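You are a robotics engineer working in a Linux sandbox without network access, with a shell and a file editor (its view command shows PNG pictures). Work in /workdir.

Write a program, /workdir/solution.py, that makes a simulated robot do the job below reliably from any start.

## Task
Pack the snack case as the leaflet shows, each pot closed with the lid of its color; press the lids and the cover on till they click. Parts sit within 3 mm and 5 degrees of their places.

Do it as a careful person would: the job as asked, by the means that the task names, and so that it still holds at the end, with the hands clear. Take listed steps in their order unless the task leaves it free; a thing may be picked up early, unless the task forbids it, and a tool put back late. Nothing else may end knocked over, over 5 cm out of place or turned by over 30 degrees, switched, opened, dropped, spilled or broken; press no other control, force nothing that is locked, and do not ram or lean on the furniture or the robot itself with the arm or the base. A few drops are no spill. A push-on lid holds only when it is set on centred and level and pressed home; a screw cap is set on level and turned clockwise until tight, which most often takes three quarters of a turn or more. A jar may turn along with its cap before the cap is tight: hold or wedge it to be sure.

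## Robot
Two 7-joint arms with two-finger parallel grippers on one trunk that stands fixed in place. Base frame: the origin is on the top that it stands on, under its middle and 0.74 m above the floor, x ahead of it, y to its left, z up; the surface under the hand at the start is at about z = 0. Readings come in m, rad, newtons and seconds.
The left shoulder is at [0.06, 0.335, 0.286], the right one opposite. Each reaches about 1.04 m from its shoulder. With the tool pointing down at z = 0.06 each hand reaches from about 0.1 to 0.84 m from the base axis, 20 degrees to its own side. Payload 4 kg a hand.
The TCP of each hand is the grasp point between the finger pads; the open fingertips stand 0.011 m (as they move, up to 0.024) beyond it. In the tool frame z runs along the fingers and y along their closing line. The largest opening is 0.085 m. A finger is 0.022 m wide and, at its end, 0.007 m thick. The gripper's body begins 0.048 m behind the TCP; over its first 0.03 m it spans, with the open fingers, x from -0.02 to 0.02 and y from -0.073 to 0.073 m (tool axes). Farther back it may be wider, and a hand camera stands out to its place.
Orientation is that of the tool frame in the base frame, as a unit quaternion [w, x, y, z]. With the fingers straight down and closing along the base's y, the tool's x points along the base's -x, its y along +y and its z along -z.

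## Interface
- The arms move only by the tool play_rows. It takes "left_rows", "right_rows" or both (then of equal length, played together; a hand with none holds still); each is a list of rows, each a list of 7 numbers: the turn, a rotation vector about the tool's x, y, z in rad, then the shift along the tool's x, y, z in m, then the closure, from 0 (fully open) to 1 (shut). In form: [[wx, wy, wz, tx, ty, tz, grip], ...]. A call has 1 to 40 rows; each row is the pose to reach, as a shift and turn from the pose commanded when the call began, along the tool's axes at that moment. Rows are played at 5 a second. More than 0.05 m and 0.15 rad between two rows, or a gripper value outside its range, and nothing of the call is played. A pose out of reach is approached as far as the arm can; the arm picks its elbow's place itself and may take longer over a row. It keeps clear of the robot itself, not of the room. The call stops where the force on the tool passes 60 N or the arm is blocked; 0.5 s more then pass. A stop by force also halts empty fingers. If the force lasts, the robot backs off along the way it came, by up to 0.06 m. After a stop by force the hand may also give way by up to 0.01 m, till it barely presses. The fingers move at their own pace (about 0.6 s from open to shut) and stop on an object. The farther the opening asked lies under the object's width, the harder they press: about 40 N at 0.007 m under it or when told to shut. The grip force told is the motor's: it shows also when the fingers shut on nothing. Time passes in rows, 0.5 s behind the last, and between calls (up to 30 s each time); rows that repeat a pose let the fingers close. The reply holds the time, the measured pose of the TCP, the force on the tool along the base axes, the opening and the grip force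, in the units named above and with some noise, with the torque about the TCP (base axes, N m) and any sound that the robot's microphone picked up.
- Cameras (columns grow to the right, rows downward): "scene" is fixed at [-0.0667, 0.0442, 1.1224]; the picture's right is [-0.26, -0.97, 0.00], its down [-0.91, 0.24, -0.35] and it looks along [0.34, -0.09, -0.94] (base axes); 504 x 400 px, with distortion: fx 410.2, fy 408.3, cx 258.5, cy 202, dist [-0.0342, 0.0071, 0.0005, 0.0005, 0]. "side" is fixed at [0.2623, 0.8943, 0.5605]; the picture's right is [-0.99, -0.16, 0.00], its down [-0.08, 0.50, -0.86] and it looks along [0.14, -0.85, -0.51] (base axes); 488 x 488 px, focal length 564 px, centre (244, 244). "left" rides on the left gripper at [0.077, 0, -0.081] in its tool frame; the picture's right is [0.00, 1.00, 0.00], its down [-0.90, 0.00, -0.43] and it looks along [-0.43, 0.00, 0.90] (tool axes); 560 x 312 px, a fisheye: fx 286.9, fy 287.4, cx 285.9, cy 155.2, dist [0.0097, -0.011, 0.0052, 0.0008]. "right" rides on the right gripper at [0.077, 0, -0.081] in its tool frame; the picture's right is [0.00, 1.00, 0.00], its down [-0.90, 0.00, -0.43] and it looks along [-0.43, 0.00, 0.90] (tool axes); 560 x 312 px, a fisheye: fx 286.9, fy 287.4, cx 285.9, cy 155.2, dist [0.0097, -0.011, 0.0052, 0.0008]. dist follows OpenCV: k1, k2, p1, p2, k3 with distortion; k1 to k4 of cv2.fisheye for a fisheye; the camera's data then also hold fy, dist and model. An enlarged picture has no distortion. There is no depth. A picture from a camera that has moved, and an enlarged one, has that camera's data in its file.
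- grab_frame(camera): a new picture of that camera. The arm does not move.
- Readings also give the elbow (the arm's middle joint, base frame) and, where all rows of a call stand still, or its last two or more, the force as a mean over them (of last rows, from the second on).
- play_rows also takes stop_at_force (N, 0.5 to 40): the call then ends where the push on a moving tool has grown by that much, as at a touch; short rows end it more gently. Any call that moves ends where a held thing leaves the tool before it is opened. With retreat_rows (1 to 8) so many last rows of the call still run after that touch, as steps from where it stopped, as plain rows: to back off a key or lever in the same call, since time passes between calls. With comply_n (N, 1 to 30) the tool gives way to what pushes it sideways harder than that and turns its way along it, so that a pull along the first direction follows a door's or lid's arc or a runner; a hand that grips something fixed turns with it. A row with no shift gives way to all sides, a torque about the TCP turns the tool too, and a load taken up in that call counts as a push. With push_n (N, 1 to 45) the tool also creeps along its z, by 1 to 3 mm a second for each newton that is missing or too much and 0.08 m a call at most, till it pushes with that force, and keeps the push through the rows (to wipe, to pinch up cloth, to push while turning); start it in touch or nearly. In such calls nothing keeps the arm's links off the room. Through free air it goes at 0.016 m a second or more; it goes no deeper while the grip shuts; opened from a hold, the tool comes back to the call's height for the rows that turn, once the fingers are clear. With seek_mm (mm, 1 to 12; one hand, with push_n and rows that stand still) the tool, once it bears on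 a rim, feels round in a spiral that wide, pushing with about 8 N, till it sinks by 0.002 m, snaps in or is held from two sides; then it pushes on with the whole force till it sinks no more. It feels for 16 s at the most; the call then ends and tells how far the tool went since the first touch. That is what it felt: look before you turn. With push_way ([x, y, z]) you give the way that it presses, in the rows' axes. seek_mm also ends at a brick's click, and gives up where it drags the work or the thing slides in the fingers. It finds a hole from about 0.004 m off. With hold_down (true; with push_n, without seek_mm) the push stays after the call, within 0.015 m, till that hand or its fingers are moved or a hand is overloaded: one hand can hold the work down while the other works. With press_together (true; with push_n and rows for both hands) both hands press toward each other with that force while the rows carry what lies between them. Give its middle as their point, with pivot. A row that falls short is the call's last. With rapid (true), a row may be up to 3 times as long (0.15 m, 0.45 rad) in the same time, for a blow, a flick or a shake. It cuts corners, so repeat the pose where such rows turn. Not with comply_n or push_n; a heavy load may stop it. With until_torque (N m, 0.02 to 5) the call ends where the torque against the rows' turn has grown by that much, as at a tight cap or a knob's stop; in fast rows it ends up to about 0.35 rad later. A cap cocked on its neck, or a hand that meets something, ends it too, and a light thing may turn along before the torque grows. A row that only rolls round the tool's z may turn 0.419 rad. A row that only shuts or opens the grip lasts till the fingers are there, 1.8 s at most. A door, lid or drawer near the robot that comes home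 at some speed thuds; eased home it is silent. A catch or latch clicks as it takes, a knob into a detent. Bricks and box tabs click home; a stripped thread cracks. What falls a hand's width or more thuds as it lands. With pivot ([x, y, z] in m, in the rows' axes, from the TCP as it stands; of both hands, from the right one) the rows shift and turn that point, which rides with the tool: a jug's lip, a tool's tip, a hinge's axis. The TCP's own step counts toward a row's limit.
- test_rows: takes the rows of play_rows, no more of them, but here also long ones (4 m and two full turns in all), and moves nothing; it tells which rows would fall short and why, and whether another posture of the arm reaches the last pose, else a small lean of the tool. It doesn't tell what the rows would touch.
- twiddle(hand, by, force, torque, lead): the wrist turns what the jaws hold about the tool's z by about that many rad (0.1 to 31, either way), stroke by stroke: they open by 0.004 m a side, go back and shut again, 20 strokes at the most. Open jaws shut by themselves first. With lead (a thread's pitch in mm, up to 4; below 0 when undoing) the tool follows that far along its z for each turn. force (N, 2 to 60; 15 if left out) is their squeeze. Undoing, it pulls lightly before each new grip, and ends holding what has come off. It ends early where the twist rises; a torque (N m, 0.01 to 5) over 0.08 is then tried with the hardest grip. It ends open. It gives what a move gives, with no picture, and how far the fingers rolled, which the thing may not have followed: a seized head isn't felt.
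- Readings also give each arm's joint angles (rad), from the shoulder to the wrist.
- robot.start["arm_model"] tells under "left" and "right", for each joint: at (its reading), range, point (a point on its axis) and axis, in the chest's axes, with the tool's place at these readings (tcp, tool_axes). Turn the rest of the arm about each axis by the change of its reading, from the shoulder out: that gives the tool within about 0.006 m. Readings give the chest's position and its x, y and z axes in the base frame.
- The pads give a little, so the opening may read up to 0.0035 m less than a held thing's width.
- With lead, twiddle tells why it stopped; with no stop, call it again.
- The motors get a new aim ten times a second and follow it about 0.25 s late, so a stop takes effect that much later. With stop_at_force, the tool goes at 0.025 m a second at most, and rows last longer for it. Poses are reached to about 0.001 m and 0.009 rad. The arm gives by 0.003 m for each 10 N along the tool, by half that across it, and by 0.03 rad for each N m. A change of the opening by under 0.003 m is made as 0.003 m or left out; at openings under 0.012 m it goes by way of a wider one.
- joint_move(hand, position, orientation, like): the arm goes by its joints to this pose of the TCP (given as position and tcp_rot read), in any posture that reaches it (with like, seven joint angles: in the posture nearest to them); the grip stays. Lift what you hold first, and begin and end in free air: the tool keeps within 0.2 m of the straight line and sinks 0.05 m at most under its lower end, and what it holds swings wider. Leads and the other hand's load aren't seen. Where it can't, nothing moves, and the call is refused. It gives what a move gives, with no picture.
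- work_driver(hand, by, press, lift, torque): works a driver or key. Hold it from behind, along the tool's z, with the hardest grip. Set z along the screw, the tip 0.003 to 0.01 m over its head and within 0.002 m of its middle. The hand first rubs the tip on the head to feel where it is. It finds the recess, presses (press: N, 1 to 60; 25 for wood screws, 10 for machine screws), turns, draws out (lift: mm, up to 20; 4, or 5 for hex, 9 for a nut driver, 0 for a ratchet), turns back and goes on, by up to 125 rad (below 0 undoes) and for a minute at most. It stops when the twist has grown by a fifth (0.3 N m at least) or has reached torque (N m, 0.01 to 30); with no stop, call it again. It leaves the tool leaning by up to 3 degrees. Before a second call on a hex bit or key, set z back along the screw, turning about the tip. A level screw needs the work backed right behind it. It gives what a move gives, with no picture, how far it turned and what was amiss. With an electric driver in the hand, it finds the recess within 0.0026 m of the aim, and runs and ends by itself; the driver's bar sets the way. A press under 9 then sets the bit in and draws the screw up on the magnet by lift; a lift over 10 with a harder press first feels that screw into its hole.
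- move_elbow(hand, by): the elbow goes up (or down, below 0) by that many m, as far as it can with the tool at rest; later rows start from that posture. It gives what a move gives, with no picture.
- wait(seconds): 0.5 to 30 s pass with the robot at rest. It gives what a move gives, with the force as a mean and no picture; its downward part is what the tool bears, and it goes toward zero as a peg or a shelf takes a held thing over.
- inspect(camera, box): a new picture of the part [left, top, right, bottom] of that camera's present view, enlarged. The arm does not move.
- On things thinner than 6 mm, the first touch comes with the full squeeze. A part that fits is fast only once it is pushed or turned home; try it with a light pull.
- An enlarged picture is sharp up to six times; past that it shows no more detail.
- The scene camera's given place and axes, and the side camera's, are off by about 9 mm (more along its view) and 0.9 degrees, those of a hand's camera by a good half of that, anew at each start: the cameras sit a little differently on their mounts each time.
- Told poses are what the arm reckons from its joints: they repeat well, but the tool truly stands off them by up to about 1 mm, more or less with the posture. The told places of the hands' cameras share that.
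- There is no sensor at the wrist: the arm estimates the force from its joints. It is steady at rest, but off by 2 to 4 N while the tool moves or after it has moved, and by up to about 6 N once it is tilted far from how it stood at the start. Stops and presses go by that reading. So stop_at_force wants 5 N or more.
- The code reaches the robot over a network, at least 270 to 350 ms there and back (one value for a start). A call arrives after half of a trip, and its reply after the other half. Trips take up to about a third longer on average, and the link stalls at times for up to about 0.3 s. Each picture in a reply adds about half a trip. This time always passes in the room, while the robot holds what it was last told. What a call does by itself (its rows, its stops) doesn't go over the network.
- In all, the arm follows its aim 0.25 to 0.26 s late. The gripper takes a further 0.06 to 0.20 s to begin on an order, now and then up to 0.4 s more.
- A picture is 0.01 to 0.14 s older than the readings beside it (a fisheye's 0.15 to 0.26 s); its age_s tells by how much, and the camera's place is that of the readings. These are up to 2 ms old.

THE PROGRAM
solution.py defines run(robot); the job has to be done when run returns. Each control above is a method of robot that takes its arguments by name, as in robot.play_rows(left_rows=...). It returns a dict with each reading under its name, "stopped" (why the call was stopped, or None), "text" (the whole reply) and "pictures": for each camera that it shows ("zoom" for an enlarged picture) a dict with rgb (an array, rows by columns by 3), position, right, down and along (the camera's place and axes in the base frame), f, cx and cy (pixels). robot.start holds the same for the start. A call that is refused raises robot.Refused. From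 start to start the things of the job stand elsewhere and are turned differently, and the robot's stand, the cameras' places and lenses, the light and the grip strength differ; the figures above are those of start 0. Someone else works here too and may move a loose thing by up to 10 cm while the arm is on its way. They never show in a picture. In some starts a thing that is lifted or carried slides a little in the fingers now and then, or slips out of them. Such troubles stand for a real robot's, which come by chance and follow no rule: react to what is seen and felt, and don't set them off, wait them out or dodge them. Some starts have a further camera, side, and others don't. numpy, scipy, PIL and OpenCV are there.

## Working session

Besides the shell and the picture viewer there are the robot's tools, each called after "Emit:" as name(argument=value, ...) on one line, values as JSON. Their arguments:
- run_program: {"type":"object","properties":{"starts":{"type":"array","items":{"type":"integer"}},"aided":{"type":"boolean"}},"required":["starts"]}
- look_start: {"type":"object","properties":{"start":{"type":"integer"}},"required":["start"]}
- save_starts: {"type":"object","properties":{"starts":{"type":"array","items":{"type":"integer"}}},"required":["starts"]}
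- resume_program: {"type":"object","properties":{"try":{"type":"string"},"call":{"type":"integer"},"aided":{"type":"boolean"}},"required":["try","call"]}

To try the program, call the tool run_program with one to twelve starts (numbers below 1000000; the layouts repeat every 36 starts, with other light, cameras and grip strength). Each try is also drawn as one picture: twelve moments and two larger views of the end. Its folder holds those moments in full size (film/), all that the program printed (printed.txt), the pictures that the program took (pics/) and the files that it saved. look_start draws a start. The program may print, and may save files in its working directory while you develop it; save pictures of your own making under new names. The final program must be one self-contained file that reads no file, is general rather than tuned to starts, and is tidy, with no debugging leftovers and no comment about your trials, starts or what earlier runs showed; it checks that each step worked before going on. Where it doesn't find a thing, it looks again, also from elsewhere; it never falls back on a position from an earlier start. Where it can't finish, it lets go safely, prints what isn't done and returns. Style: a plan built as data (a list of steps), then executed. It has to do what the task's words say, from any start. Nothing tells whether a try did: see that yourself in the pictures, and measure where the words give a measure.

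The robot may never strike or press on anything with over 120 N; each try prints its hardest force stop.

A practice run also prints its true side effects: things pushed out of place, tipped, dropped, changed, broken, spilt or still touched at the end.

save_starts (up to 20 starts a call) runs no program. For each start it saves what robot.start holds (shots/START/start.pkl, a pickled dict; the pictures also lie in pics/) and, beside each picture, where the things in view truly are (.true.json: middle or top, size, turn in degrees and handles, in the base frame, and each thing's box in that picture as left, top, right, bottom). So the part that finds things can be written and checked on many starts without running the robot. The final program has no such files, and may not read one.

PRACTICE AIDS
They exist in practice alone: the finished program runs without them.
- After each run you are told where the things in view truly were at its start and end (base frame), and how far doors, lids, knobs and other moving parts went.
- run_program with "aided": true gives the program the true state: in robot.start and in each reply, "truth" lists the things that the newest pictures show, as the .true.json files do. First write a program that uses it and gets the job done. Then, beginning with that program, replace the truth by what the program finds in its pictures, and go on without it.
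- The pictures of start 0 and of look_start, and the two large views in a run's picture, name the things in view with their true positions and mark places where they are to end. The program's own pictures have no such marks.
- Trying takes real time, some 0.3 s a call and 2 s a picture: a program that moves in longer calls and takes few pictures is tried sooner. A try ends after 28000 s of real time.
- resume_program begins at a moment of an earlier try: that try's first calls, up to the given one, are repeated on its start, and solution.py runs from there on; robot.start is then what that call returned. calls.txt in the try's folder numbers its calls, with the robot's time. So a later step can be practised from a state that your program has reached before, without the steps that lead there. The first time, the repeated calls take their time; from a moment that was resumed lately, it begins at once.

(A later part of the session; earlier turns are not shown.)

```bash
cd /workdir && cat src/c_arm.py
```

```text
# ---------------------------------------------------------------------------------
# Clearance and reach
# ---------------------------------------------------------------------------------

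FULL_OPENING = 0.085
PAD_HALF_WIDTH = 0.011
UPPER_ARM, FOREARM, WRIST_TO_TCP = 0.4208, 0.3143, 0.3095
SHOULDERS = {"left": np.array([0.06, 0.335, 0.286]), "right": np.array([0.06, -0.335, 0.286])}


def prism(x=0.0, y=0.0, half=(0.0, 0.0), radius=0.0, top=0.0, slope=0.0):
    """An upright solid with rounded corners; its top may rise along its y."""
    return [x, y, 0.0, *half, radius, top, slope]


# The post in the middle, and the feet of the arms with the margin that the robot keeps from them.
ROBOT_SOLIDS = [prism(radius=0.045, top=0.05), prism(-0.008, 0, (0.082, 0.020), 0.004, 0.106),
                prism(-0.06, 0, (0.06, 0.0), 0.018, 0.33),
                *(prism(*shoulder[:2], radius=0.068, top=0.35) for shoulder in SHOULDERS.values())]
SIDE_WALL = prism(0, -1.2, (2.0, 0.5), top=2.0)


def box_around(thing, where):
    """One prism that holds a tilted thing."""
    longest = max(where[:2, :3].T * np.array(thing.size)[:, None], key=np.linalg.norm)
    level = upright(middle_of(thing, where), math.atan2(*longest[::-1]))
    half = corners_of(thing, inverse(level) @ where).max(0)
    return np.array([[*level[:2, 3], yaw_of(level), *half[:2], 0, level[2, 3] + half[2], 0]])


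def solids_of(thing, where):
    """The prisms that a thing fills, in the base frame."""
    if not is_upright(where):
        return box_around(thing, where)
    half_x, half_y, height = thing.size[0] / 2, thing.size[1] / 2, thing.size[2]
    if thing.kind == "leaflet":
        solids = [prism(0, 0.02, (half_x + 0.01, half_y + 0.025), top=height / 2 + 0.065, slope=height / half_y / 2),
                  prism(0, half_y + 0.54, (2.0, 0.5), top=2.0)]     # the wall behind it
    elif thing.kind == "cover":
        solids = [prism(half=(half_x, half_y), top=height - HANDLE[2]),
                  prism(half=(HANDLE[0] / 2, HANDLE[1] / 2), top=height)]
    elif is_round(thing):
        solids = [prism(radius=half_x, top=height)]
    else:
        solids = [prism(*middle[:2], half[:2], top=height) for middle, half in parts_of(thing)]
    solids = np.array(solids)
    level = upright(where[:3, 3], yaw_of(where))
    solids[:, :2] = apply(level, solids[:, :3])[:, :2]
    solids[:, 2] = yaw_of(where)
    solids[:, 6] += where[2, 3]
    return solids


def gaps_between(balls, tools, solids):
    """For each solid and each tool pose, the least gap to the tool's balls (x, y, z, radius)."""
    points = apply(np.asarray(tools), balls[:, :3])
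    gaps = np.ones((len(solids), len(points)))
    low, high = points.min((0, 1)) - 0.08, points.max((0, 1)) + 0.08
    for index, (x, y, yaw, half_x, half_y, radius, top, slope) in enumerate(solids):
        span = math.hypot(half_x, half_y) + radius
        if not (low[0] - span < x < high[0] + span and low[1] - span < y < high[1] + span):
            continue
        dx, dy = points[..., 0] - x, points[..., 1] - y
        along = dx * math.cos(yaw) + dy * math.sin(yaw)
        across = dy * math.cos(yaw) - dx * math.sin(yaw)
        out_x, out_y = np.abs(along) - half_x, np.abs(across) - half_y
        beside = (np.hypot(np.maximum(out_x, 0), np.maximum(out_y, 0))
                  + np.minimum(np.maximum(out_x, out_y), 0) - radius)
        above = (points[..., 2] - top - slope * across) / math.hypot(1, slope)
        gap = np.maximum(beside, above) if slope else np.where(
            (beside > 0) & (above > 0), np.hypot(beside, above), np.maximum(beside, above))
        gaps[index] = (gap - balls[:, 3]).min(-1)
    return gaps


def clearance(balls, tools, solids):
    return gaps_between(balls, tools, solids).min(0)


def tip_reach(opening):
    """How far the fingertips stand beyond the TCP; they swing on a four-bar linkage."""
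    return math.sqrt(0.0575 ** 2 - (0.037 - (FULL_OPENING - opening) / 2) ** 2) - 0.033


def hand_balls(opening):
    """Balls (x, y, z, radius in the tool frame) that trace the outside of a hand."""
    inner, tip = opening / 2, tip_reach(opening)
    finger = [(inner + 0.002, tip - 0.002, 0.009), (inner + 0.005, tip - 0.002, 0.009),
              (inner + 0.005, tip - 0.012, 0.009), (inner + 0.005, tip - 0.024, 0.009),
              (inner + 0.005, tip - 0.035, 0.009), (inner + 0.011, tip - 0.009, 0.005),
              (inner + 0.011, tip - 0.022, 0.005), (inner + 0.011, tip - 0.035, 0.005)]
    finger += [(inner + out, tip - 0.033 - out / 2, 0.012) for out in np.arange(0.014, 0.03, 0.003)]
    finger += [(y, z, 0.011) for y, z in np.linspace((inner + 0.03, tip - 0.052), (0.066, -0.072), 5)]
    balls = [(along * x, side * y, z, 0.002)
             for y, z, x in finger for side in (-1, 1) for along in (-1, -0.5, 0, 0.5, 1)]
    balls += [(0, side * 0.018, z, 0.022) for side in (-1, 0, 1) for z in (-0.068, -0.085)]
    balls += [(0, 0, -z, 0.044) for z in np.arange(0.125, 0.3, 0.035)] + [(0, 0, -WRIST_TO_TCP, 0.06)]
    balls += [(-0.042, 0, -0.09, 0.022), (-0.042, 0, -0.11, 0.022), (0.078, 0, -0.095, 0.026)]
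    balls += [(0.058, y, -0.15, 0.028) for y in (-0.025, 0, 0.025)]
    return np.array(balls)


def load_balls(thing, grip):
    """Balls that trace a thing held with the pose `grip` in the tool frame."""
    counts = [max(2, round(side / 0.015)) for side in thing.size[:2]]
    grid = itertools.product(*[np.linspace(-side / 2, side / 2, count)
                               for side, count in zip(thing.size, counts)], (0, thing.size[2]))
    points = apply(grip, np.array(list(grid)))
    return np.c_[points, np.full(len(points), 0.002)]


def posture(hand, tools):
    """The reach to spare, and the twist of the camera from facing the elbow, with the elbow up."""
    tools = np.asarray(tools)
    pointing = tools[:, :3, 2]
    wrist = tools[:, :3, 3] - WRIST_TO_TCP * pointing - SHOULDERS[hand]
    span = np.linalg.norm(wrist, axis=1)
    line = unit(wrist)
    ahead = (UPPER_ARM ** 2 - FOREARM ** 2 + span ** 2) / (2 * span)
    rise = np.sqrt(np.maximum(UPPER_ARM ** 2 - ahead ** 2, 0))
    elbow = ahead[:, None] * line + rise[:, None] * unit(UP - line[:, 2:] * line)
    forearm = unit(wrist - elbow)
    aligned = np.sum(forearm * pointing, axis=1)
    back = unit(aligned[:, None] * pointing - forearm)
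    twist = np.arctan2(np.sum(back * tools[:, :3, 1], axis=1), np.sum(back * tools[:, :3, 0], axis=1))
    bend = np.arccos(np.clip(aligned, -1, 1))
    outward = -np.sum(back[:, :2] * unit(wrist[:, :2]), axis=1)
    elbow_out = np.sum(elbow[:, :2] * unit(wrist[:, :2]), axis=1)
    x, y, _ = (wrist + SHOULDERS[hand]).T
    off_the_post = np.maximum(x - 0.01, y * np.sign(SHOULDERS[hand][1]))
    spare = np.min([span - 0.248, 0.728 - span, np.linalg.norm(wrist[:, :2], axis=1) - 0.12, off_the_post,
                    elbow_out - 0.03, (bend - 0.25) / 4, (2.0 - bend) / 4, outward / 4], axis=0)
    return spare, twist % (2 * math.pi)


# ---------------------------------------------------------------------------------
# Moving the arms
# ---------------------------------------------------------------------------------

DEAD_TWIST = 0.12    # the last joint's ends lie this near to a twist of 0 and of a full turn
TRAVEL_GAP, LEAFLET_GAP = 0.008, 0.025
TALL = 1.0           # the other arm is kept off as columns this high; a hand may be under its forearm
RESTS = {"left": (0.25, 0.68, 0.25), "right": (0.27, -0.57, 0.25)}
LOSS_DELAY = 3       # rows go by before the fingers tell that they have lost their load
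ZOOM_BOX = [146, 0, 426, 280]


class Arm:
    """One arm: its readings, and checked moves of its tool."""

    def __init__(self, robot, hand):
        self.robot, self.hand = robot, hand
        self.reply = robot.start
        self.aim = self.tool
        self.trail = [self.tool]    # the rows played lately
        self.opening = min(self.width, FULL_OPENING)
        self.load = None
        self.grip = None            # the load's pose in the tool frame
        self.span = None            # the load's width between the fingers
        self.clicks = 0
        self.camera = inverse(self.tool) @ camera_pose(robot.start["pictures"][hand])
        self.mount = np.eye(4)      # how far the camera sits off its told place
        self.gains = np.ones(3)
        self.side = np.sign(SHOULDERS[hand][1])
        self.rest = tool_pose(RESTS[hand], -self.side * math.pi / 2)

    def read(self, name):
        return self.reply[f"{self.hand}_{name}"]

    @property
    def tool(self):
        w, x, y, z = self.read("tcp_rot")
        return pose(self.read("position"), Rotation.from_quat([x, y, z, w]).as_rotvec())

    @property
    def width(self):
        return self.read("grip_width")

    @property
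    def twist(self):
        """The twist as `posture` has it, on the turn that the last joint is on."""
        joint = self.read("joint angles")[6]
        rough = math.pi - self.side * joint
        return rough + wrap(posture(self.hand, [self.tool])[1][0] - rough)

    @property
    def held(self):
        """Where the load is."""
        return self.tool @ self.grip

    def holds(self):
        """Whether the load still keeps the fingers apart."""
        return self.read("gripper_force") > 1.5 and 0.001 < self.width < self.span + 0.003

    def picture(self, zoom=False):
        """A picture from the hand's camera, its place made to agree with the tool's reading."""
        if zoom:
            picture = self.robot.inspect(camera=self.hand, box=ZOOM_BOX)["pictures"]["zoom"]
        else:
            picture = self.robot.grab_frame(camera=self.hand)["pictures"][self.hand]
        told = camera_pose(picture) @ inverse(self.camera)
        return {**picture, "position": picture["position"] + (self.tool - told)[:3, 3]}

    def look(self, zoom=False):
        return View(self.picture(zoom), self.mount, self.gains, finger_blocks(self.tool, self.width))

    def blocks(self):
        """What the hand hides from the other one's camera."""
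        return finger_blocks(self.tool, self.width) + body_blocks(self.tool)

    def solids(self):
        """The room that the other arm has to leave to this hand, its forearm and its load."""
        tcp, camera, wrist = apply(self.tool, [(0, 0, 0), self.camera[:3, 3], (0, 0, -WRIST_TO_TCP)])
        spots = [(tcp, 0.085), (camera, 0.055)]
        spots += [(spot, 0.08) for spot in np.linspace(wrist, self.read("elbow"), 4)[:3]]
        solids = [prism(*spot[:2], radius=radius, top=TALL) for spot, radius in spots]
        return solids if self.load is None else np.vstack([solids, solids_of(self.load, self.held)])

    def rows(self, tools):
        """Tool poses as rows, with the turn running on past half a circle."""
        closure = float(np.clip(1 - self.opening / FULL_OPENING, 0, 1))
        rows, last = [], np.zeros(3)
        for relative in inverse(self.aim) @ np.asarray(tools):
            turn = turn_of(relative)
            last = min(turn, turn - 2 * math.pi * unit(turn), key=lambda way: np.linalg.norm(way - last))
            rows.append([*last.tolist(), *relative[:3, 3].tolist(), closure])
        return {f"{self.hand}_rows": rows}

    def play(self, tools, **options):
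        """Play tool poses as rows, 40 to a call; tells whether all of them were played."""
        for first in range(0, len(tools), 40):
            part = tools[first:first + 40]
            self.reply = self.robot.play_rows(**self.rows(part), **options)
            self.aim = self.tool
            reached = np.argmin([np.linalg.norm(row - self.tool) for row in part])
            self.trail = [*self.trail, *part[:reached + 1]][-LOSS_DELAY:]
            self.clicks += "snap" in self.reply["text"]
            if self.reply["stopped"] or "out of reach" in self.reply["text"]:
                return False
            error = inverse(self.tool) @ part[-1]
            if np.linalg.norm(error[:3, 3]) < 0.002 and "push_n" not in options:
                self.aim = self.tool @ pose(error[:3, 3] / 2, turn_of(error) / 2)
        return True

    def unwind(self):
        """Bring a shoulder that is bent backward round to its usual side, where its first joint has room."""
        joints = np.array(self.read("joint angles"))
        if joints[1] < 0:
            joints[:3] = wrap(joints[:3] * (1, -1, 1) + (math.pi, 0, math.pi))
            with contextlib.suppress(self.robot.Refused):
                self.reply = self.robot.joint_move(hand=self.hand, position=self.read("position"),
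                                                   orientation=self.read("tcp_rot"), like=joints.tolist())
                self.aim = self.tool

    def can_follow(self, path):
        """Ask the robot whether it could follow a path from where it is."""
        rows = paced([self.tool, *path], 0.06, 0.35)
        picks = np.unique(np.linspace(0, len(rows) - 1, 40).round().astype(int))
        try:
            reply = self.robot.test_rows(**self.rows([rows[index] for index in picks]))
        except self.robot.Refused:
            return False
        return "fall short" not in reply["text"]

    def routes(self, goal, solids):
        """Clear paths in reach, swinging about the shoulder; the plainest first."""
        start, twist, balls = self.tool, self.twist, self.balls()
        (yaw, lean), (goal_yaw, goal_lean) = tool_angles(start), tool_angles(goal)
        end_twist = posture(self.hand, [goal])[1][0]
        heading = [math.atan2(*(apply(end, [[0, 0, -WRIST_TO_TCP]])[0] - SHOULDERS[self.hand])[1::-1])
                   for end in (start, goal)]
        rough = end_twist - twist + heading[1] - heading[0]
        turn = rough + wrap(goal_yaw - yaw - rough)
        shares = np.linspace(0, 1, 21)
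        shoulder = SHOULDERS[self.hand] * (1, 1, 0)
        spokes = [complex(*(end[:2, 3] - shoulder[:2])) for end in (start, goal)]
        arc = np.interp(shares, (0, 1), np.abs(spokes)) * np.exp(1j * np.interp(shares, (0, 1), np.angle(spokes)))
        aside = 1j * np.exp(1j * np.angle(spokes[1] - spokes[0])) * np.sin(math.pi * shares)
        top = max(start[2, 3], goal[2, 3])
        shapes = sorted(itertools.product((0, 0.05, 0.11, 0.18), (0, 0.06, -0.06, 0.13, -0.13, 0.22, -0.22)),
                        key=lambda shape: 2 * shape[0] + abs(shape[1]))
        at_ends = gaps_between(balls, [start, goal], solids).min(1) - 0.001
        at_ends[solids[:, 6] == TALL] -= 0.5 * np.maximum(-at_ends[solids[:, 6] == TALL], 0)
        needs = np.minimum(np.where(solids[:, 7], LEAFLET_GAP, TRAVEL_GAP), at_ends)
        least = min(0.0, posture(self.hand, [start])[0][0] - 0.002)
        timings = np.clip([shares, 2 * shares - 1, 2 * shares], 0, 1)     # turning on the way, late or early
        for timing, (lift, bulge), level in itertools.product(timings, shapes, (False, True)):
            if lift and not level:
                continue
            track = arc + bulge * aside
            heights = np.interp(shares, (0, 1), [top + lift if level else end[2, 3] for end in (start, goal)])
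            path = [tool_pose(shoulder + place, yaw + share * turn, lean + share * (goal_lean - lean))
                    for share, place in zip(timing, np.c_[track.real, track.imag, heights])] + [goal]
            spare, twists = posture(self.hand, [start, *path])
            twists = np.unwrap(twists)
            twists += twist - twists[0]
            inside = max(math.pi - DEAD_TWIST, abs(twist - math.pi) + 0.1)
            if (spare.min() >= least and np.abs(twists - math.pi).max() <= inside
                    and np.all(gaps_between(balls, path, solids).min(1) >= needs)):
                yield path

    def balls(self):
        balls = hand_balls(max(self.opening, self.width))
        return balls if self.load is None else np.vstack([balls, load_balls(self.load, self.grip)])

    def route(self, goal, solids, then=()):
        """A path to the goal that the robot confirms, with the poses `then` after it; or None."""
        for path in itertools.islice(self.routes(goal, solids), 4):
            if self.can_follow([*path, *then]):
                return path
        return None

    def follow(self, path):
        step, turn = (0.045, 0.14) if self.load is None else (0.03, 0.12)
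        if not self.play(paced([self.tool, *path], step, turn, eased=True) + [path[-1]]):
            raise Setback(f"the {self.hand} arm was held up on its way")

    def travel(self, goal, solids):
        path = self.route(goal, solids)
        if path is None:
            raise Setback(f"the {self.hand} arm has no clear way")
        self.follow(path)

    def glide(self, goal, step=0.02, **options):
        """Go straight to the goal; tells whether the tool got there."""
        return self.play(paced([self.tool, goal], step, 0.1), **options)

    def settle(self, goal):
        """Take up what the joints left of the way to the goal."""
        for _ in range(3):
            if same_pose(self.tool, goal, 0.0004, 0.004):
                break
            self.play(paced([self.tool, goal], 0.01, 0.05) + [goal])

    def set_opening(self, opening):
        self.opening = opening
        self.play([self.tool] * 2)

    def clasp(self, thing, grip):
        """Close the fingers on a thing, and open them again unless they hold it; tells whether they do."""
        opening = self.opening
        self.load, self.grip = thing, flattened(thing, grip)
        self.grip[1, 3] -= apply(self.grip, [grip_middle(thing)])[0, 1]
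        self.span = width_in(thing, self.grip)
        self.set_opening(max(0, self.span - STYLES[thing.kind].squeeze))
        if not self.holds():
            self.load = None
            self.set_opening(opening)
        return self.load is not None

    def release(self, gap):
        self.load = None
        self.set_opening(self.span + 2 * gap)


def paced(path, step, turn, eased=False):
    """Rows along a path that lie at most `step` and `turn` apart."""
    path = np.asarray(path)
    turns = Rotation.from_matrix(np.swapaxes(path[:-1, :3, :3], 1, 2) @ path[1:, :3, :3]).as_rotvec()
    shifts = np.diff(path[:, :3, 3], axis=0)
    efforts = np.maximum(np.linalg.norm(shifts, axis=1) / step, np.linalg.norm(turns, axis=1) / turn)
    marks = np.r_[0, np.cumsum(efforts + 1e-9)]
    paces = np.ones(math.ceil(marks[-1]))
    if eased:
        paces = np.r_[0.3, 0.7, paces[1:], 0.7, 0.3]
    rows = []
    for mark in np.cumsum(paces) / paces.sum() * marks[-1]:
        leg = min(np.searchsorted(marks, mark) - 1, len(shifts) - 1)
        share = (mark - marks[leg]) / (marks[leg + 1] - marks[leg])
        rows.append(shifted(path[leg] @ pose(turn=turns[leg] * share), shifts[leg] * share))
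    return rows
```

```bash
cd /workdir && cat src/e_scene.py && sed -n 395,470p src/b_vision.py
```

```text
# ---------------------------------------------------------------------------------
# Knowing where things are
# ---------------------------------------------------------------------------------

LOOKOUTS = [(0.36, 0.58), (0.43, 0.35), (0.38, 0.10)]     # of the left hand; the right one's are mirrored
SEARCH_SPOTS = [(x, side * y) for x, y in ((0.4, 0.0), (0.2, 0.15), (0.4, 0.3), (0.15, 0.45), (0.6, 0.4), (0.35, 0.6))
                for side in (1, -1)]
SEEN, FOUND, SURE = 0.18, 0.24, 0.31    # least scores of a thing: where it is expected, elsewhere, lying anyhow
SOLID = prism(radius=2.0, top=0.08)     # stands for all low things that are not found yet


class Scene:
    """The two arms, and where their cameras have seen the things."""

    def __init__(self, robot):
        self.arms = [Arm(robot, hand) for hand in SHOULDERS]
        self.world = {}
        self.missing = {}   # things that are gone, with the places where they were last

    def other(self, arm):
        return self.arms[arm is self.arms[0]]

    def solids(self, *but):
        return np.vstack([solids_of(thing, where) for thing, where in self.world.items() if thing not in but]
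                         or [SOLID])

    def obstacles(self, arm):
        """All that an arm has to keep clear of on its way."""
        return np.vstack([self.solids(), ROBOT_SOLIDS, SIDE_WALL, self.other(arm).solids()])

    def contents(self):
        """The things in and on the case, with their poses in its frame."""
        case = self.world[CASE]
        return {thing: inverse(case) @ where for thing, where in self.world.items()
                if thing.kind in STYLES and outside(CASE, case, where[None, :3, 3])[0] < 0}

    def move_case(self, where):
        self.world.update({thing: where @ place for thing, place in self.contents().items()})
        self.world[CASE] = where

    def park(self, arm):
        """Bring an arm out of the way; the other one goes first if it bars the way."""
        if distance(arm.tool, arm.rest) > 0.02:
            other = self.other(arm)
            if not other.load and not arm.route(arm.rest, self.obstacles(arm)):
                other.travel(other.rest, self.obstacles(other))
            arm.travel(arm.rest, self.obstacles(arm))

    def doubt(self, thing):
        """Have a thing looked for anew before the work goes on."""
        self.missing[thing] = self.world[thing] if thing is CASE else self.world.pop(thing)

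    def lose(self, thing):
        self.doubt(thing)
        raise Setback(f"the {thing.name} is not where it was")

    def go_to_best(self, arm, tools, costs, above=0.0):
        """Bring a hand to, or over, the easiest of some tool poses; returns that pose or None."""
        solids = self.obstacles(arm)
        costs = costs + ease(arm.hand, tools, hand_balls(max(arm.opening, arm.width)), solids)
        for tool in tools[np.argsort(costs)[:min(40, np.isfinite(costs).sum())]]:
            path = arm.route(shifted(tool, UP * above), solids, then=[tool])
            if path:
                arm.follow(path)
                return tool
        return None

    def aim_camera(self, arm, target, span, lean, cost_of):
        """Bring a hand's camera to look at a point from about `span` away; tells whether it got there."""
        sight = unit(arm.camera[:3, 2] - 0.1 * arm.camera[:3, 1])
        ways = np.array(list(itertools.product(np.arange(24) * math.pi / 12, np.arange(-3, 4) * 0.15, (1, 1.2))))
        tools = np.array([tool_pose(target, yaw, lean + off) @ pose(-arm.camera[:3, 3] - farther * span * sight)
                          for yaw, off, farther in ways])
        costs = np.linalg.norm(tools[:, :3, 3] - SHOULDERS[arm.hand], axis=1) + 2 * np.abs(ways[:, 1]) + ways[:, 2]
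        if not arm.load:
            arm.opening = FULL_OPENING
        return self.go_to_best(arm, tools, 2 * costs + [cost_of(tool) for tool in tools]) is not None

    def look_over(self, spot, span=0.3, lean=-0.05, shun=()):
        """A view on a place by the hand on its side, from none of the headings to shun; or None."""
        def cost_of(tool):
            return sum(4 * math.exp(-(wrap(tool_angles(tool)[0] - heading) / 0.8) ** 2) for heading in shun)

        for arm in self.arms[::1 if spot[1] > 0 else -1]:
            self.park(self.other(arm))
            if self.aim_camera(arm, (*spot[:2], 0.02), span, lean, cost_of):
                return arm.look()
        return None

    def survey(self):
        """Look the table over with both hands, calibrate their cameras and find all things."""
        for arm in self.arms:
            arm.unwind()
        self.park(self.arms[1])
        views = []
        for arm in self.arms:
            views += self.calibrated(arm, self.sweep(arm))
            self.park(arm)
        self.move_case(fit(CASE, views, self.world[CASE], (0.004, 0.004, 0, 0, 0, 0.02)).where)
        self.find_leaflet(views)
        for thing in DIVIDERS:
            self.find(thing, views)
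        middle = np.mean([self.world[divider][:2, 3] for divider in DIVIDERS], axis=0)
        self.world[RACK] = upright((*middle, 0), yaw_of(self.world[LONG_DIVIDER]))
        self.spot(TRAYS[1], views, np.linalg.norm(MAP[..., :2] - middle, axis=-1) < 0.14)
        self.spot(TRAYS[0], views)
        for thing in [COVER, *SMALL_THINGS]:
            self.find(thing, views)

    def sweep(self, arm):
        """Views of a hand's side of the table."""
        shots = []
        for x, y in LOOKOUTS:
            arm.travel(tool_pose((x, arm.side * y, 0.27), -arm.side * math.pi / 2), self.obstacles(arm))
            shots.append((arm.picture(), finger_blocks(arm.tool, arm.width)))
        arm.gains = white_balance([picture for picture, _ in shots])
        return [View(picture, arm.mount, arm.gains, blocks) for picture, blocks in shots]

    def calibrated(self, arm, views):
        """The views and more from around the case, with the camera's true seat worked out from them."""
        if CASE not in self.world:
            if not self.spot(CASE, views, least=0.05):
                self.search(CASE, SEARCH_SPOTS, views)
            self.find_leaflet(views)
        for spread in (0.08, 0.15, 0.3):
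            around = self.circle_case(arm)
            self.spot(CASE, around, np.linalg.norm(MAP - self.world[CASE][:3, 3], axis=-1) < spread, least=0.02)
            arm.mount, self.world[CASE] = calibrate(views + around, self.world[CASE])
            if fit(CASE, views + around, self.world[CASE], (0.001, 0.001, 0, 0, 0, 0)).score > 2 * FOUND:
                return views + around
        raise Setback(f"the {arm.hand} camera's views of the case do not agree")

    def circle_case(self, arm):
        """Views of the case from over its middle, a quarter turn apart."""
        middle, views = self.world[CASE][:3, 3], []
        heading = math.atan2(*(middle - SHOULDERS[arm.hand])[1::-1])
        tools = [tool_pose(middle + 0.14 * UP, heading + (quarter + 0.5) * math.pi / 2) for quarter in range(4)]
        for index in np.argsort(posture(arm.hand, tools)[1])[::-1 if arm.twist > math.pi else 1]:
            path = arm.route(tools[index], self.obstacles(arm))
            if path:
                arm.follow(path)
                views.append(arm.look())
        return views

    def find_leaflet(self, views):
        """The leaflet stands behind the case and faces the robot."""
        blocks = blocks_in(self.world, LEAFLET)
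        where = upright(self.world[CASE][:3, 3] + (0.26, 0, 0), -math.pi / 2)
        for spread in (0.06, 0.015):
            where = fit(LEAFLET, views, where, (spread, spread, 0, 0, 0, spread), blocks).where
        self.world[LEAFLET] = where

    def spot(self, thing, views, area=True, least=FOUND):
        """Note the place of an upright thing if the views show it; of a loose part, two of them have to."""
        moved_along = self.contents() if thing is CASE and CASE in self.world else ()
        others = {other: where for other, where in self.world.items() if other not in moved_along}
        found = [one.where for one in candidates(thing, views, others, area) if one.score > least and one.points > 30]
        if not found or (thing.kind in STYLES and
                         sum(view.share_of(thing, found[0], blocks_in(others, thing)) > 0.6 for view in views) < 2):
            return False
        if thing is CASE and CASE in self.world:
            self.move_case(found[0])
        self.world[thing] = found[0]
        return True

    def find(self, thing, views):
        """Find a thing that has not been touched; where the views leave a doubt, look again."""
        if not self.spot(thing, views):
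            likeliest = [sighting.where[:2, 3] for sighting in candidates(thing, views, self.world)[:1]]
            self.search(thing, likeliest + SEARCH_SPOTS, views)

    def has_room(self, thing, where):
        """Whether a thing can lie at a pose without being sunk in the table or in something else."""
        core = np.array([[*middle_of(thing, where), min(thing.size) / 2 - (0.009 if thing.kind == "lid" else 0.004)]])
        if thing is COVER and tilt_of(where) > 0.5:
            return False
        return core[0, 2] > core[0, 3] and clearance(core, [np.eye(4)], self.solids(thing))[0] > 0

    def views_around(self, thing, where):
        """Views on a place from three sides; on a divider not from its ends."""
        views, headings = [], [yaw_of(where), yaw_of(where) + math.pi] if thing.kind == "divider" else []
        for _ in range(3):
            view = self.look_over(where[:3, 3], 0.3 if thing is CASE else 0.22, shun=headings)
            if view and all(math.dist(view.eye, other.eye) > 0.03 for other in views):
                views.append(view)
                headings.append(math.atan2(*(where[:3, 3] - view.eye)[1::-1]))
        return views

    def make_out(self, thing, views, near, expected):
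        """The pose in which the views show a thing near a place, or None; most likely it stands upright."""
        area = np.linalg.norm(MAP[..., :2] - near[:2, 3], axis=-1) < 0.13
        hints = candidates(thing, views, self.world, area)[:2]
        groups = [[]] if hints else []
        if thing in self.missing:
            groups += [[patch.where] for patch in patches(thing, views, self.world, area)]
        if expected:
            groups.append([shifted(near, (x, y, 0)) for x, y in itertools.product((0, -0.025, 0.025), repeat=2)])
        best = Sighting(None, SURE, 0)
        for spots in groups:
            gaps = gaps_between(np.zeros((1, 4)), spots or [near], self.solids()).min(1)
            heights = np.arange(0.005, min(self.solids()[gaps < thing.size[0] / 2, 6].max(initial=0.006), 0.06), 0.02)
            sighting = lying_anyhow(thing, views, self.world, spots, heights, hints)
            if sighting.score > best.score and self.has_room(thing, sighting.where):
                best = sighting
                if best.score > SURE * (1.15 if is_upright(best.where) else 1.5):
                    break
        return best.where

    def examine(self, thing, where, expected):
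        """Look closely at a place, and note how a thing lies there; tells whether it does."""
        for _ in range(2):
            views = self.views_around(thing, where)
            if thing is CASE or len(views) < 2:
                return self.spot(thing, views)
            self.measure_case(views[0], needed=False)
            looked_at, where = where, self.make_out(thing, views, where, expected)
            if where is None:
                return False
            if distance(where, looked_at) < 0.05:
                break
        self.world[thing] = where
        return True

    def search(self, thing, spots, views=()):
        """Look at one spot after the other, and examine ever fainter patches of a thing's colour, till it is found."""
        examined = []
        for spot, least in zip(spots, np.linspace(0.25, 0, len(spots))):
            views = [*views, *filter(None, [self.look_over(np.array(spot))])]
            if thing not in self.missing and self.spot(thing, views):
                return
            others = {other: where for other, where in self.world.items() if other is not thing}
            for patch in patches(thing, views, others, True):
                if patch.score > least and all(distance(patch.where, other) > 0.05 for other in examined):
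                    examined.append(patch.where)
                    if self.examine(thing, patch.where, expected=False):
                        return
        raise NotFound(f"the {thing.name} is nowhere to be seen")

    def find_missing(self):
        for thing, last in list(self.missing.items()):
            if not self.examine(thing, last, expected=True):
                self.search(thing, [last[:2, 3], *sorted(SEARCH_SPOTS, key=lambda spot: math.dist(spot, last[:2, 3]))])
            del self.missing[thing]

    def free_places(self, thing, near):
        """Places on the table or the snack tray with room for a thing, the nearest first."""
        spots = MAP[::6, ::6].reshape(-1, 3)
        spots = spots[(np.abs(spots[:, 0] - 0.4) < 0.13) & (np.abs(spots[:, 1]) < 0.6)]
        room = clearance(np.zeros((1, 4)), [pose(spot) for spot in spots], self.solids())
        for other in self.world.keys() & (CASE, TRAYS[1]):
            room = np.minimum(room, outside(other, self.world[other], spots))
        costs = np.linalg.norm(spots - near, axis=1) + 30 * np.maximum(thing.size[0] / 2 + 0.045 - room, 0)
        return [spot + UP * floor_at(self.world, spot) for spot in spots[np.argsort(costs)[:40]]]

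    def sight(self, thing, view, reach, blocks=(), turning=1.0):
        """Fit a thing near its known pose."""
        where = self.world[thing]
        turn = 0 if is_round(thing) and is_upright(where) else turning * min(0.3, 2 * reach / thing.size[0])
        return refit(thing, view, where, (reach, reach, 0, 0, 0, turn), [*blocks_in(self.world, thing), *blocks])

    def measure(self, thing, view, reach):
        """Renew the pose of a thing that has to be in view."""
        sighting = self.sight(thing, view, reach, turning=0.2 if thing is COVER and reach < 0.01 else 1.0)
        if sighting.score < SEEN:
            self.lose(thing)
        self.world[thing] = sighting.where

    def sight_case(self, view, blocks=(), height_spread=0.0):
        """Where a view shows the case, going also by the dividers in it; or None."""
        riders = [(thing, place) for thing, place in self.contents().items() if thing.kind == "divider"]
        sighting = refit(CASE, view, self.world[CASE], (0.012, 0.012, height_spread, 0, 0, 0.06),
                         [*blocks_in(self.world), *blocks], riders=riders)
        return sighting.where if sighting.score > FOUND and sighting.points > 50 else None

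    def measure_case(self, view, blocks=(), needed=True):
        where = self.sight_case(view, blocks)
        if where is not None:
            self.move_case(where)
        elif needed:
            self.lose(CASE)


def resting_heights(thing, world, point):
    """The heights at which a thing may stand at a point."""
    if thing.kind in ("case", "tray"):
        return [0.0]
    if outside(CASE, world[CASE], [point])[0] < 0:
        return {"lid": [FLOOR, FLOOR + LID_SEAT + LOOSE], "cover": [COVER_SEAT + LOOSE]}.get(thing.kind, [FLOOR])
    return [RACK_FLOOR if thing.kind == "divider" else floor_at(world, point)]


def blocks_in(world, *but):
    return POST_BLOCKS + [block for thing, where in world.items() if thing not in but and thing.kind != "tray"
                          for block in blocks_of(thing, where)]


def colour_map(thing, views, world, lift):
    """For each place so high over the table, how well the views agree that it has a thing's colour."""
    points = MAP + UP * (lift + {"cover": 0.028, "tray": 0.008}.get(thing.kind, 0.7 * thing.size[2] + 0.003))
    blocks = blocks_in(world, thing)
    votes, sight = np.zeros(MAP.shape[:2]), np.full(MAP.shape[:2], 1e-6)
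    for view in views:
        weight = view.sees(points, blocks) / np.sum((points - view.eye) ** 2, axis=-1)
        votes += weight * likeness(view.colours(points), thing.colour)
        sight += weight
    for other, where in world.items():
        if thing is COVER and other is CASE:
            votes[outside(other, where, MAP) < 0.06] = 0
        elif lift:
            continue
        elif other.kind == "divider" and thing.colour in ("brown", "orange"):
            votes[outside(other, where, MAP) < (0.025 if where[2, 3] > FLOOR + 0.001 else 0.004)] = 0
        elif other is RACK and thing.kind == "divider":
            continue
        elif other.kind not in ("case", "cover", "pot") and (other.kind == "tray") == (thing.kind == "tray"):
            votes[outside(other, where, MAP) < 0.008] = 0
    return votes / sight


def colour_spots(thing, views, world, area, lift=0.0):
    """Sightings within an area of the map where a patch of colour has the thing's shape, the best first."""
    share = colour_map(thing, views, world, lift)
    half = np.maximum(HANDLE[:2] if thing.kind == "cover" else thing.size[:2], 0.012) / 2
    span = math.ceil((np.linalg.norm(half) + 0.015) / MAP_STEP)
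    cells = np.stack(np.meshgrid(*[np.arange(-span, span + 1) * MAP_STEP] * 2, [0.0]), -1)[:, :, 0]
    count = 1 if thing.kind in (*SECTIONS, "pack") else round(half[0] / 0.002)
    yaws = np.arange(count) * math.pi / count - math.pi
    matches = []
    for yaw in yaws:
        beyond = (np.abs(apply(upright((0, 0, 0), -yaw), cells)[..., :2]) - half).max(-1)
        within = ramp(-beyond, 0, MAP_STEP)
        around = (beyond > MAP_STEP) & (beyond < 3 * MAP_STEP)
        matches.append(cv2.filter2D(share, -1, within / within.sum() - 0.5 * around / around.sum(),
                                    borderType=cv2.BORDER_CONSTANT))
    best, turned = np.max(matches, axis=0) * area, yaws[np.argmax(matches, axis=0)]
    peaks = (best == ndimage.maximum_filter(best, 7)) & (best > 0.02)
    order = np.argsort(-best[peaks])[:6 if thing.kind == "pack" else 3]
    return [Sighting(upright(spot + UP * lift, yaw), match, 0)
            for spot, yaw, match in zip(MAP[peaks][order], turned[peaks][order], best[peaks][order])]


def patches(thing, views, world, area):
    """The likeliest patches of a fallen thing's colour, on the table or on top of the case."""
    on_the_case = area & (outside(CASE, world[CASE], MAP) < 0.01) if CASE in world else False
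    found = colour_spots(thing, views, world, area) + colour_spots(thing, views, world, on_the_case, lift=0.04)
    return sorted(found, key=lambda patch: -patch.score)[:4]


def print_match(pack, views, where):
    """How well the lightness of a pack's top follows its print (a band along -y, the name, a plain head); -1 to 1."""
    rows = np.linspace(-0.44, 0.44, 23)
    pattern = np.interp(rows, (-0.29, -0.21, -0.12, 0.0, 0.12), (1.4, -0.6, 0.7, 0.7, -1.0))
    pattern = (pattern - pattern.mean()) / pattern.std() * (-1 if pack is CRACKERS else 1)
    points = apply(where, np.stack(np.meshgrid(np.linspace(-0.36, 0.36, 12), rows, [1.0]), -1)[:, :, 0] * pack.size)
    patches = [cv2.cvtColor(view.colours(points), cv2.COLOR_RGB2Lab)[..., 0] for view in views
               if view.sees(points).mean() > 0.7 and unit(view.eye - where[:3, 3]) @ where[:3, 2] > GRAZING]
    return max([np.mean(pattern * patch.mean(1)) / math.hypot(patch.std(), 8.0) for patch in patches] or [0])
```

```bash
cd /workdir && cat dev/sq7.py; echo ------; cat dev/hook.py; echo ------; cat dev/log.sh; echo -----; cat dev/ed.py; ls runs | tail -30; cat dev/drop.py
```

```text
def run(robot):
    arms={h:Arm(robot,h) for h in SHOULDERS}; W=true_world(robot.start['truth'])
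    S=lambda *skip: np.vstack([solids_of(k,v) for k,v in W.items() if k not in skip]+[ROBOT_SOLIDS])
    for a in arms.values(): a.unwind()
    for a in list(arms.values())[::-1]: a.travel(a.rest,S())
    th=CRACKERS; at=W[th]
    w=grip_width(th); g=grasps(th,at,[at],S(CRACKERS),0.004)[0]; a=arms[g.hand]
    take=at@inverse(g.grip); a.opening=w+0.008
    a.travel(shifted(take,UP*HOVER),S())
    out=[]
    for n in range(8):
        a.set_opening(w+0.008); a.set_opening(w-0.001); out.append(f"{a.read('gripper_force'):.1f}/{1000*(w-a.width):.1f}")
    print('free',*out)
    a.set_opening(w+0.008); a.glide(take,0.01)
    for sq,count in SQ:
        out=[]; zero=0
        for n in range(count):
            a.opening=w+0.008; at=take@pose((0,0.0007*(-1)**n,0)); a.play([at]*2)
            a.set_opening(w-sq/1000); f=a.read('gripper_force'); x='X'*bool(a.reply['stopped']); d=1000*(w-a.width)
            s=f"{f:.1f}{x}"
            if n%5==4:
                a.glide(shifted(at,UP*0.03)); s+=f"/{d:.1f}^{a.read('gripper_force'):.1f}"+'X'*bool(a.reply['stopped']); a.glide(at,0.01)
            else: a.reply=robot.wait(seconds=0.5)
            zero=zero+1 if f<0.4 else 0
            out.append(s)
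            if zero>3: break
        print(sq,*out)
    a.set_opening(w+0.008); a.glide(shifted(take,UP*HOVER))
------


# ======== development hooks ========
import json,time,sys,pickle,traceback
_real_run=run
class _Rec:
    def __init__(s,robot): s.r=robot; s.start=robot.start; s.Refused=robot.Refused; s.log=[('start',{},s.strip(robot.start))]; s.T=robot.start.get('truth',[]); s.t=0; s.n=0
    def strip(s,r):
        r=dict(r); r['pictures']={k:{a:b for a,b in p.items() if a!='rgb'} for k,p in r.get('pictures',{}).items()}; return r
    def __getattr__(s,name):
        def call(**k):
            s.n+=1
            try: r=getattr(s.r,name)(**k)
            except s.Refused as e: s.log.append((name,k,str(e))); print('   refused',name,str(e)[:150]); raise
            s.log.append((name,k,s.strip(r))); s.t=r.get('t',s.t)
            if name in('grab_frame','inspect'): s.T=r.get('truth',[])
            ex=[l[:110] for l in r['text'].split('\n') if l.startswith(('stopped','heard')) or 'out of reach' in l]
            if 'push_n' in k: h='left' if 'left_rows' in k else 'right'; ex.append(f"push {k['push_n']} {r[h+'_wrist_force']} {np.round(1000*np.array(r[h+'_position']),1)}")
            if ex and name!='test_rows': print(f'   [{s.n}]',' | '.join(ex).replace('the force on the tool changed by as much as was asked','touch')[:100])
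            return r
        return call
def _true(th,near):
    c=[o for o in REC.T if TRUE_NAMES.get(o['name']) is th or (o['name']=='short divider' and th in SHORT_DIVIDERS)]
    if not c: return None
    o=min(c,key=lambda o:distance(true_pose(o,th),near)); return true_pose(o,th),o
def _cmp(th,w,rel=None):
    t=_true(th,w)
    if t is None: return 'unseen'
    T=t[0]; c=_true(CASE,w)
    if rel is not None and c: T=rel@inverse(c[0])@T
    d=1000*(middle_of(th,w)-middle_of(th,T)); y=0 if is_round(th) else math.degrees(wrap(yaw_of(w)-yaw_of(T),math.pi))
    return f"{'!!' if np.linalg.norm(d)>2.6 else ''}e({d[0]:.1f},{d[1]:.1f},{d[2]:.1f},{y:.1f}) tilt {math.degrees(tilt_of(w)):.0f}/{t[1]['tilt']}"
_fit=fit; SC=[]
def fit(*a,**k):
    s=_fit(*a,**k); SC.append(f'{a[0].kind[:2]}{100*s.score:.0f}/{s.points}')
    if FITHOOK: FITHOOK(s,*a,**k)
    return s
FITHOOK=None
def _wrap(cls,name,after,before=None):
    f=getattr(cls,name)
    def g(self,*a,**k):
        if before: print(f'[{REC.n}] {REC.t:.0f}s',before(self,*a,**k))
        if after: SC.clear()
        r=f(self,*a,**k)
        if after: print(f'  [{REC.n}] {name}',after(self,r,*a,**k),' '.join(SC[-7:]))
        return r
    setattr(cls,name,g)
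_wrap(Packer,'carry_out',None,lambda s,st:'== '+st.thing.name)
_wrap(Packer,'set_aside',None,lambda s,a:'!! set_aside')
_wrap(Packer,'look_closely',None,lambda s,t:'!! look_closely '+t.name+' '+' '.join(SC[-2:]))
_wrap(Scene,'examine',lambda s,r,th,*a,**k:(SC.clear(),f"!! {th.name} {r} "+(f"{np.round(s.world[th][:3,3],3)} "+_cmp(th,s.world[th]) if r else ''))[1])
_wrap(Scene,'search',None,lambda s,t,*a:'!! search '+t.name)
_wrap(Packer,'nudge',None,lambda s,t:'!! nudge')
_wrap(Packer,'make_room',None,lambda s,t:'!! nudge make_room')
_wrap(Packer,'hand_over',lambda s,r,g,st:f"holder {s.holder() and s.holder().hand}",lambda s,g,st:f'!! hand_over {g.hand} tilt {tilt_of(g.grip):.2f}')
_wrap(Packer,'pass_load',lambda s,r,g,t,grip:f"{r} widths {g.width} {t.width}")
_wrap(Packer,'clear_hands',None,lambda s:'== end')
_wrap(Packer,'press',lambda s,r,st:'')
_wrap(Packer,'regroup',None,lambda s:'!! regroup '+' '.join(SC[-5:]))
_wrap(Packer,'review',None,lambda s,st:'== review')
_wrap(Scene,'spot',lambda s,r,th,*a,**k:(SC.sort(key=lambda x:-int(x[2:].split('/')[0])),SC.__delitem__(slice(2,None)),f"{th.name} {r and np.round(s.world[th][:3,3],3)}")[2])
_wrap(Scene,'aim_camera',lambda s,r,arm,*a,**k:f"{r} {arm.hand} {np.round(arm.tool[:3,3],2)} {np.round(tool_angles(arm.tool),2)}")
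_wrap(Packer,'approach',lambda s,r,st:f"{r[0].hand} {np.round(tool_angles(r[0].tool),2)} {np.round(1000*inverse(r[1])[:3,3])}")
_wrap(Scene,'measure',lambda s,r,th,*a:_cmp(th,s.world[th]))
_wrap(Packer,'measure_load',lambda s,r,arm,st,*a,**k:"%.1f %.1f "%tuple(1000*np.array(stray(st.thing,arm.held,s.seat(st))))+_cmp(arm.load,arm.held,s.world[CASE]))
_wrap(Packer,'has_settled',lambda s,r,arm,st:("ok " if r else "!! no ")+"%.1f %.1f "%tuple(1000*np.array(stray(st.thing,arm.held,s.seat(st))))+('' if STYLES[st.thing.kind].watched else _cmp(arm.load,arm.held,s.world[CASE])))
_wrap(Packer,'check',lambda s,r,arm,st:("stray %.1f %.1f "%tuple(1000*np.array(stray(st.thing,s.world[st.thing],s.seat(st)))) if st.support in s.world else '')+_cmp(st.thing,s.world[st.thing],s.world[CASE]))
def run(robot):
    global REC
    REC=_Rec(robot); t=time.time(); old=sys.stdout; np.set_printoptions(suppress=True)
    live=type(robot).__name__!='Replay'
    if live: sys.stdout=open('out.txt','w')
    try: _real_run(REC)
    except Exception: print('!! ERROR',traceback.format_exc())
    if live:
        sys.stdout.close(); sys.stdout=old; pickle.dump(REC.log,open('rec.pkl','wb'))
        print(''.join(l for l in open('out.txt') if l.startswith(('Stopped','!! ERR'))),'real',round(time.time()-t))
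------
#!/bin/bash
# log.sh RUN [N]
grep -E '^[a-z].*: |!! (DROP|set_aside|search|nudge|hand_over|look_closely|no )|examine|Stopped|pass_load' /workdir/runs/$1/out.txt | cut -c1-125 | sed 's/ \+/ /g' | tail -${2:-30}
-----
def sub(path, old, new):
    path='/workdir/'+path
    s=open(path).read(); assert s.count(old)==1,(path,old,s.count(old)); open(path,'w').write(s.replace(old,new))
def between(path, a, b, new):
    path='/workdir/'+path
    s=open(path).read(); assert s.count(a)==1,(a,s.count(a)); i=s.index(a); j=s.index(b,i+1) if b else len(s); open(path,'w').write(s[:i]+new+s[j:])
041_start109
041_start111
041_start112
042_start109
042_start111
043_start101
043_start109
043_start111
043_start112
044_start109
044_start111
045_start101
045_start109
045_start111
046_start122
046_start123
046_start124
046_start125
046_start126
046_start127
046_start128
046_start129
046_start130
046_start131
046_start132
046_start133
047_start109
047_start111
047_start123
048_start123


# ======== test: the fingers let go on the way ========
import random
DROP=dict(rng=None,armed=None,done=set())
_play=Arm.play
def _dropping_play(self,tools,**k):
    if DROP['armed'] is self and len(tools)>6:
        DROP['armed']=None; row=DROP['rng'].randint(2,min(len(tools),36)-2); rows=self.rows(tools[:row+2]); key=f'{self.hand}_rows'
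        for r in rows[key][row-1:]: r[6]=float(1-(self.span+0.006)/FULL_OPENING)
        self.reply=self.robot.play_rows(**rows); self.aim=self.tool; _play(self,[self.tool]*2); self.trail=list(tools[max(row-2,0):row+1])
        print(f'!! DROP {self.load.name} row {row}/{len(tools)}',np.round(self.tool[:3,3],3)); return False
    return _play(self,tools,**k)
Arm.play=_dropping_play
_bring=Packer.bring_over
def _dropping_bring(self,arm,step):
    if DROP['rng'] is None: DROP['rng']=random.Random(int(1e4*sum(REC.start['left_position'])))
    if step.thing not in DROP['done']:
        DROP['done'].add(step.thing)
        if DROP['rng'].random()<{'pot':0.25,'lid':0.5,'pack':0.7,'divider':0.3,'cover':0.4}[step.thing.kind]: DROP['armed']=arm
    try: return _bring(self,arm,step)
    finally: DROP['armed']=None
Packer.bring_over=_dropping_bring
```

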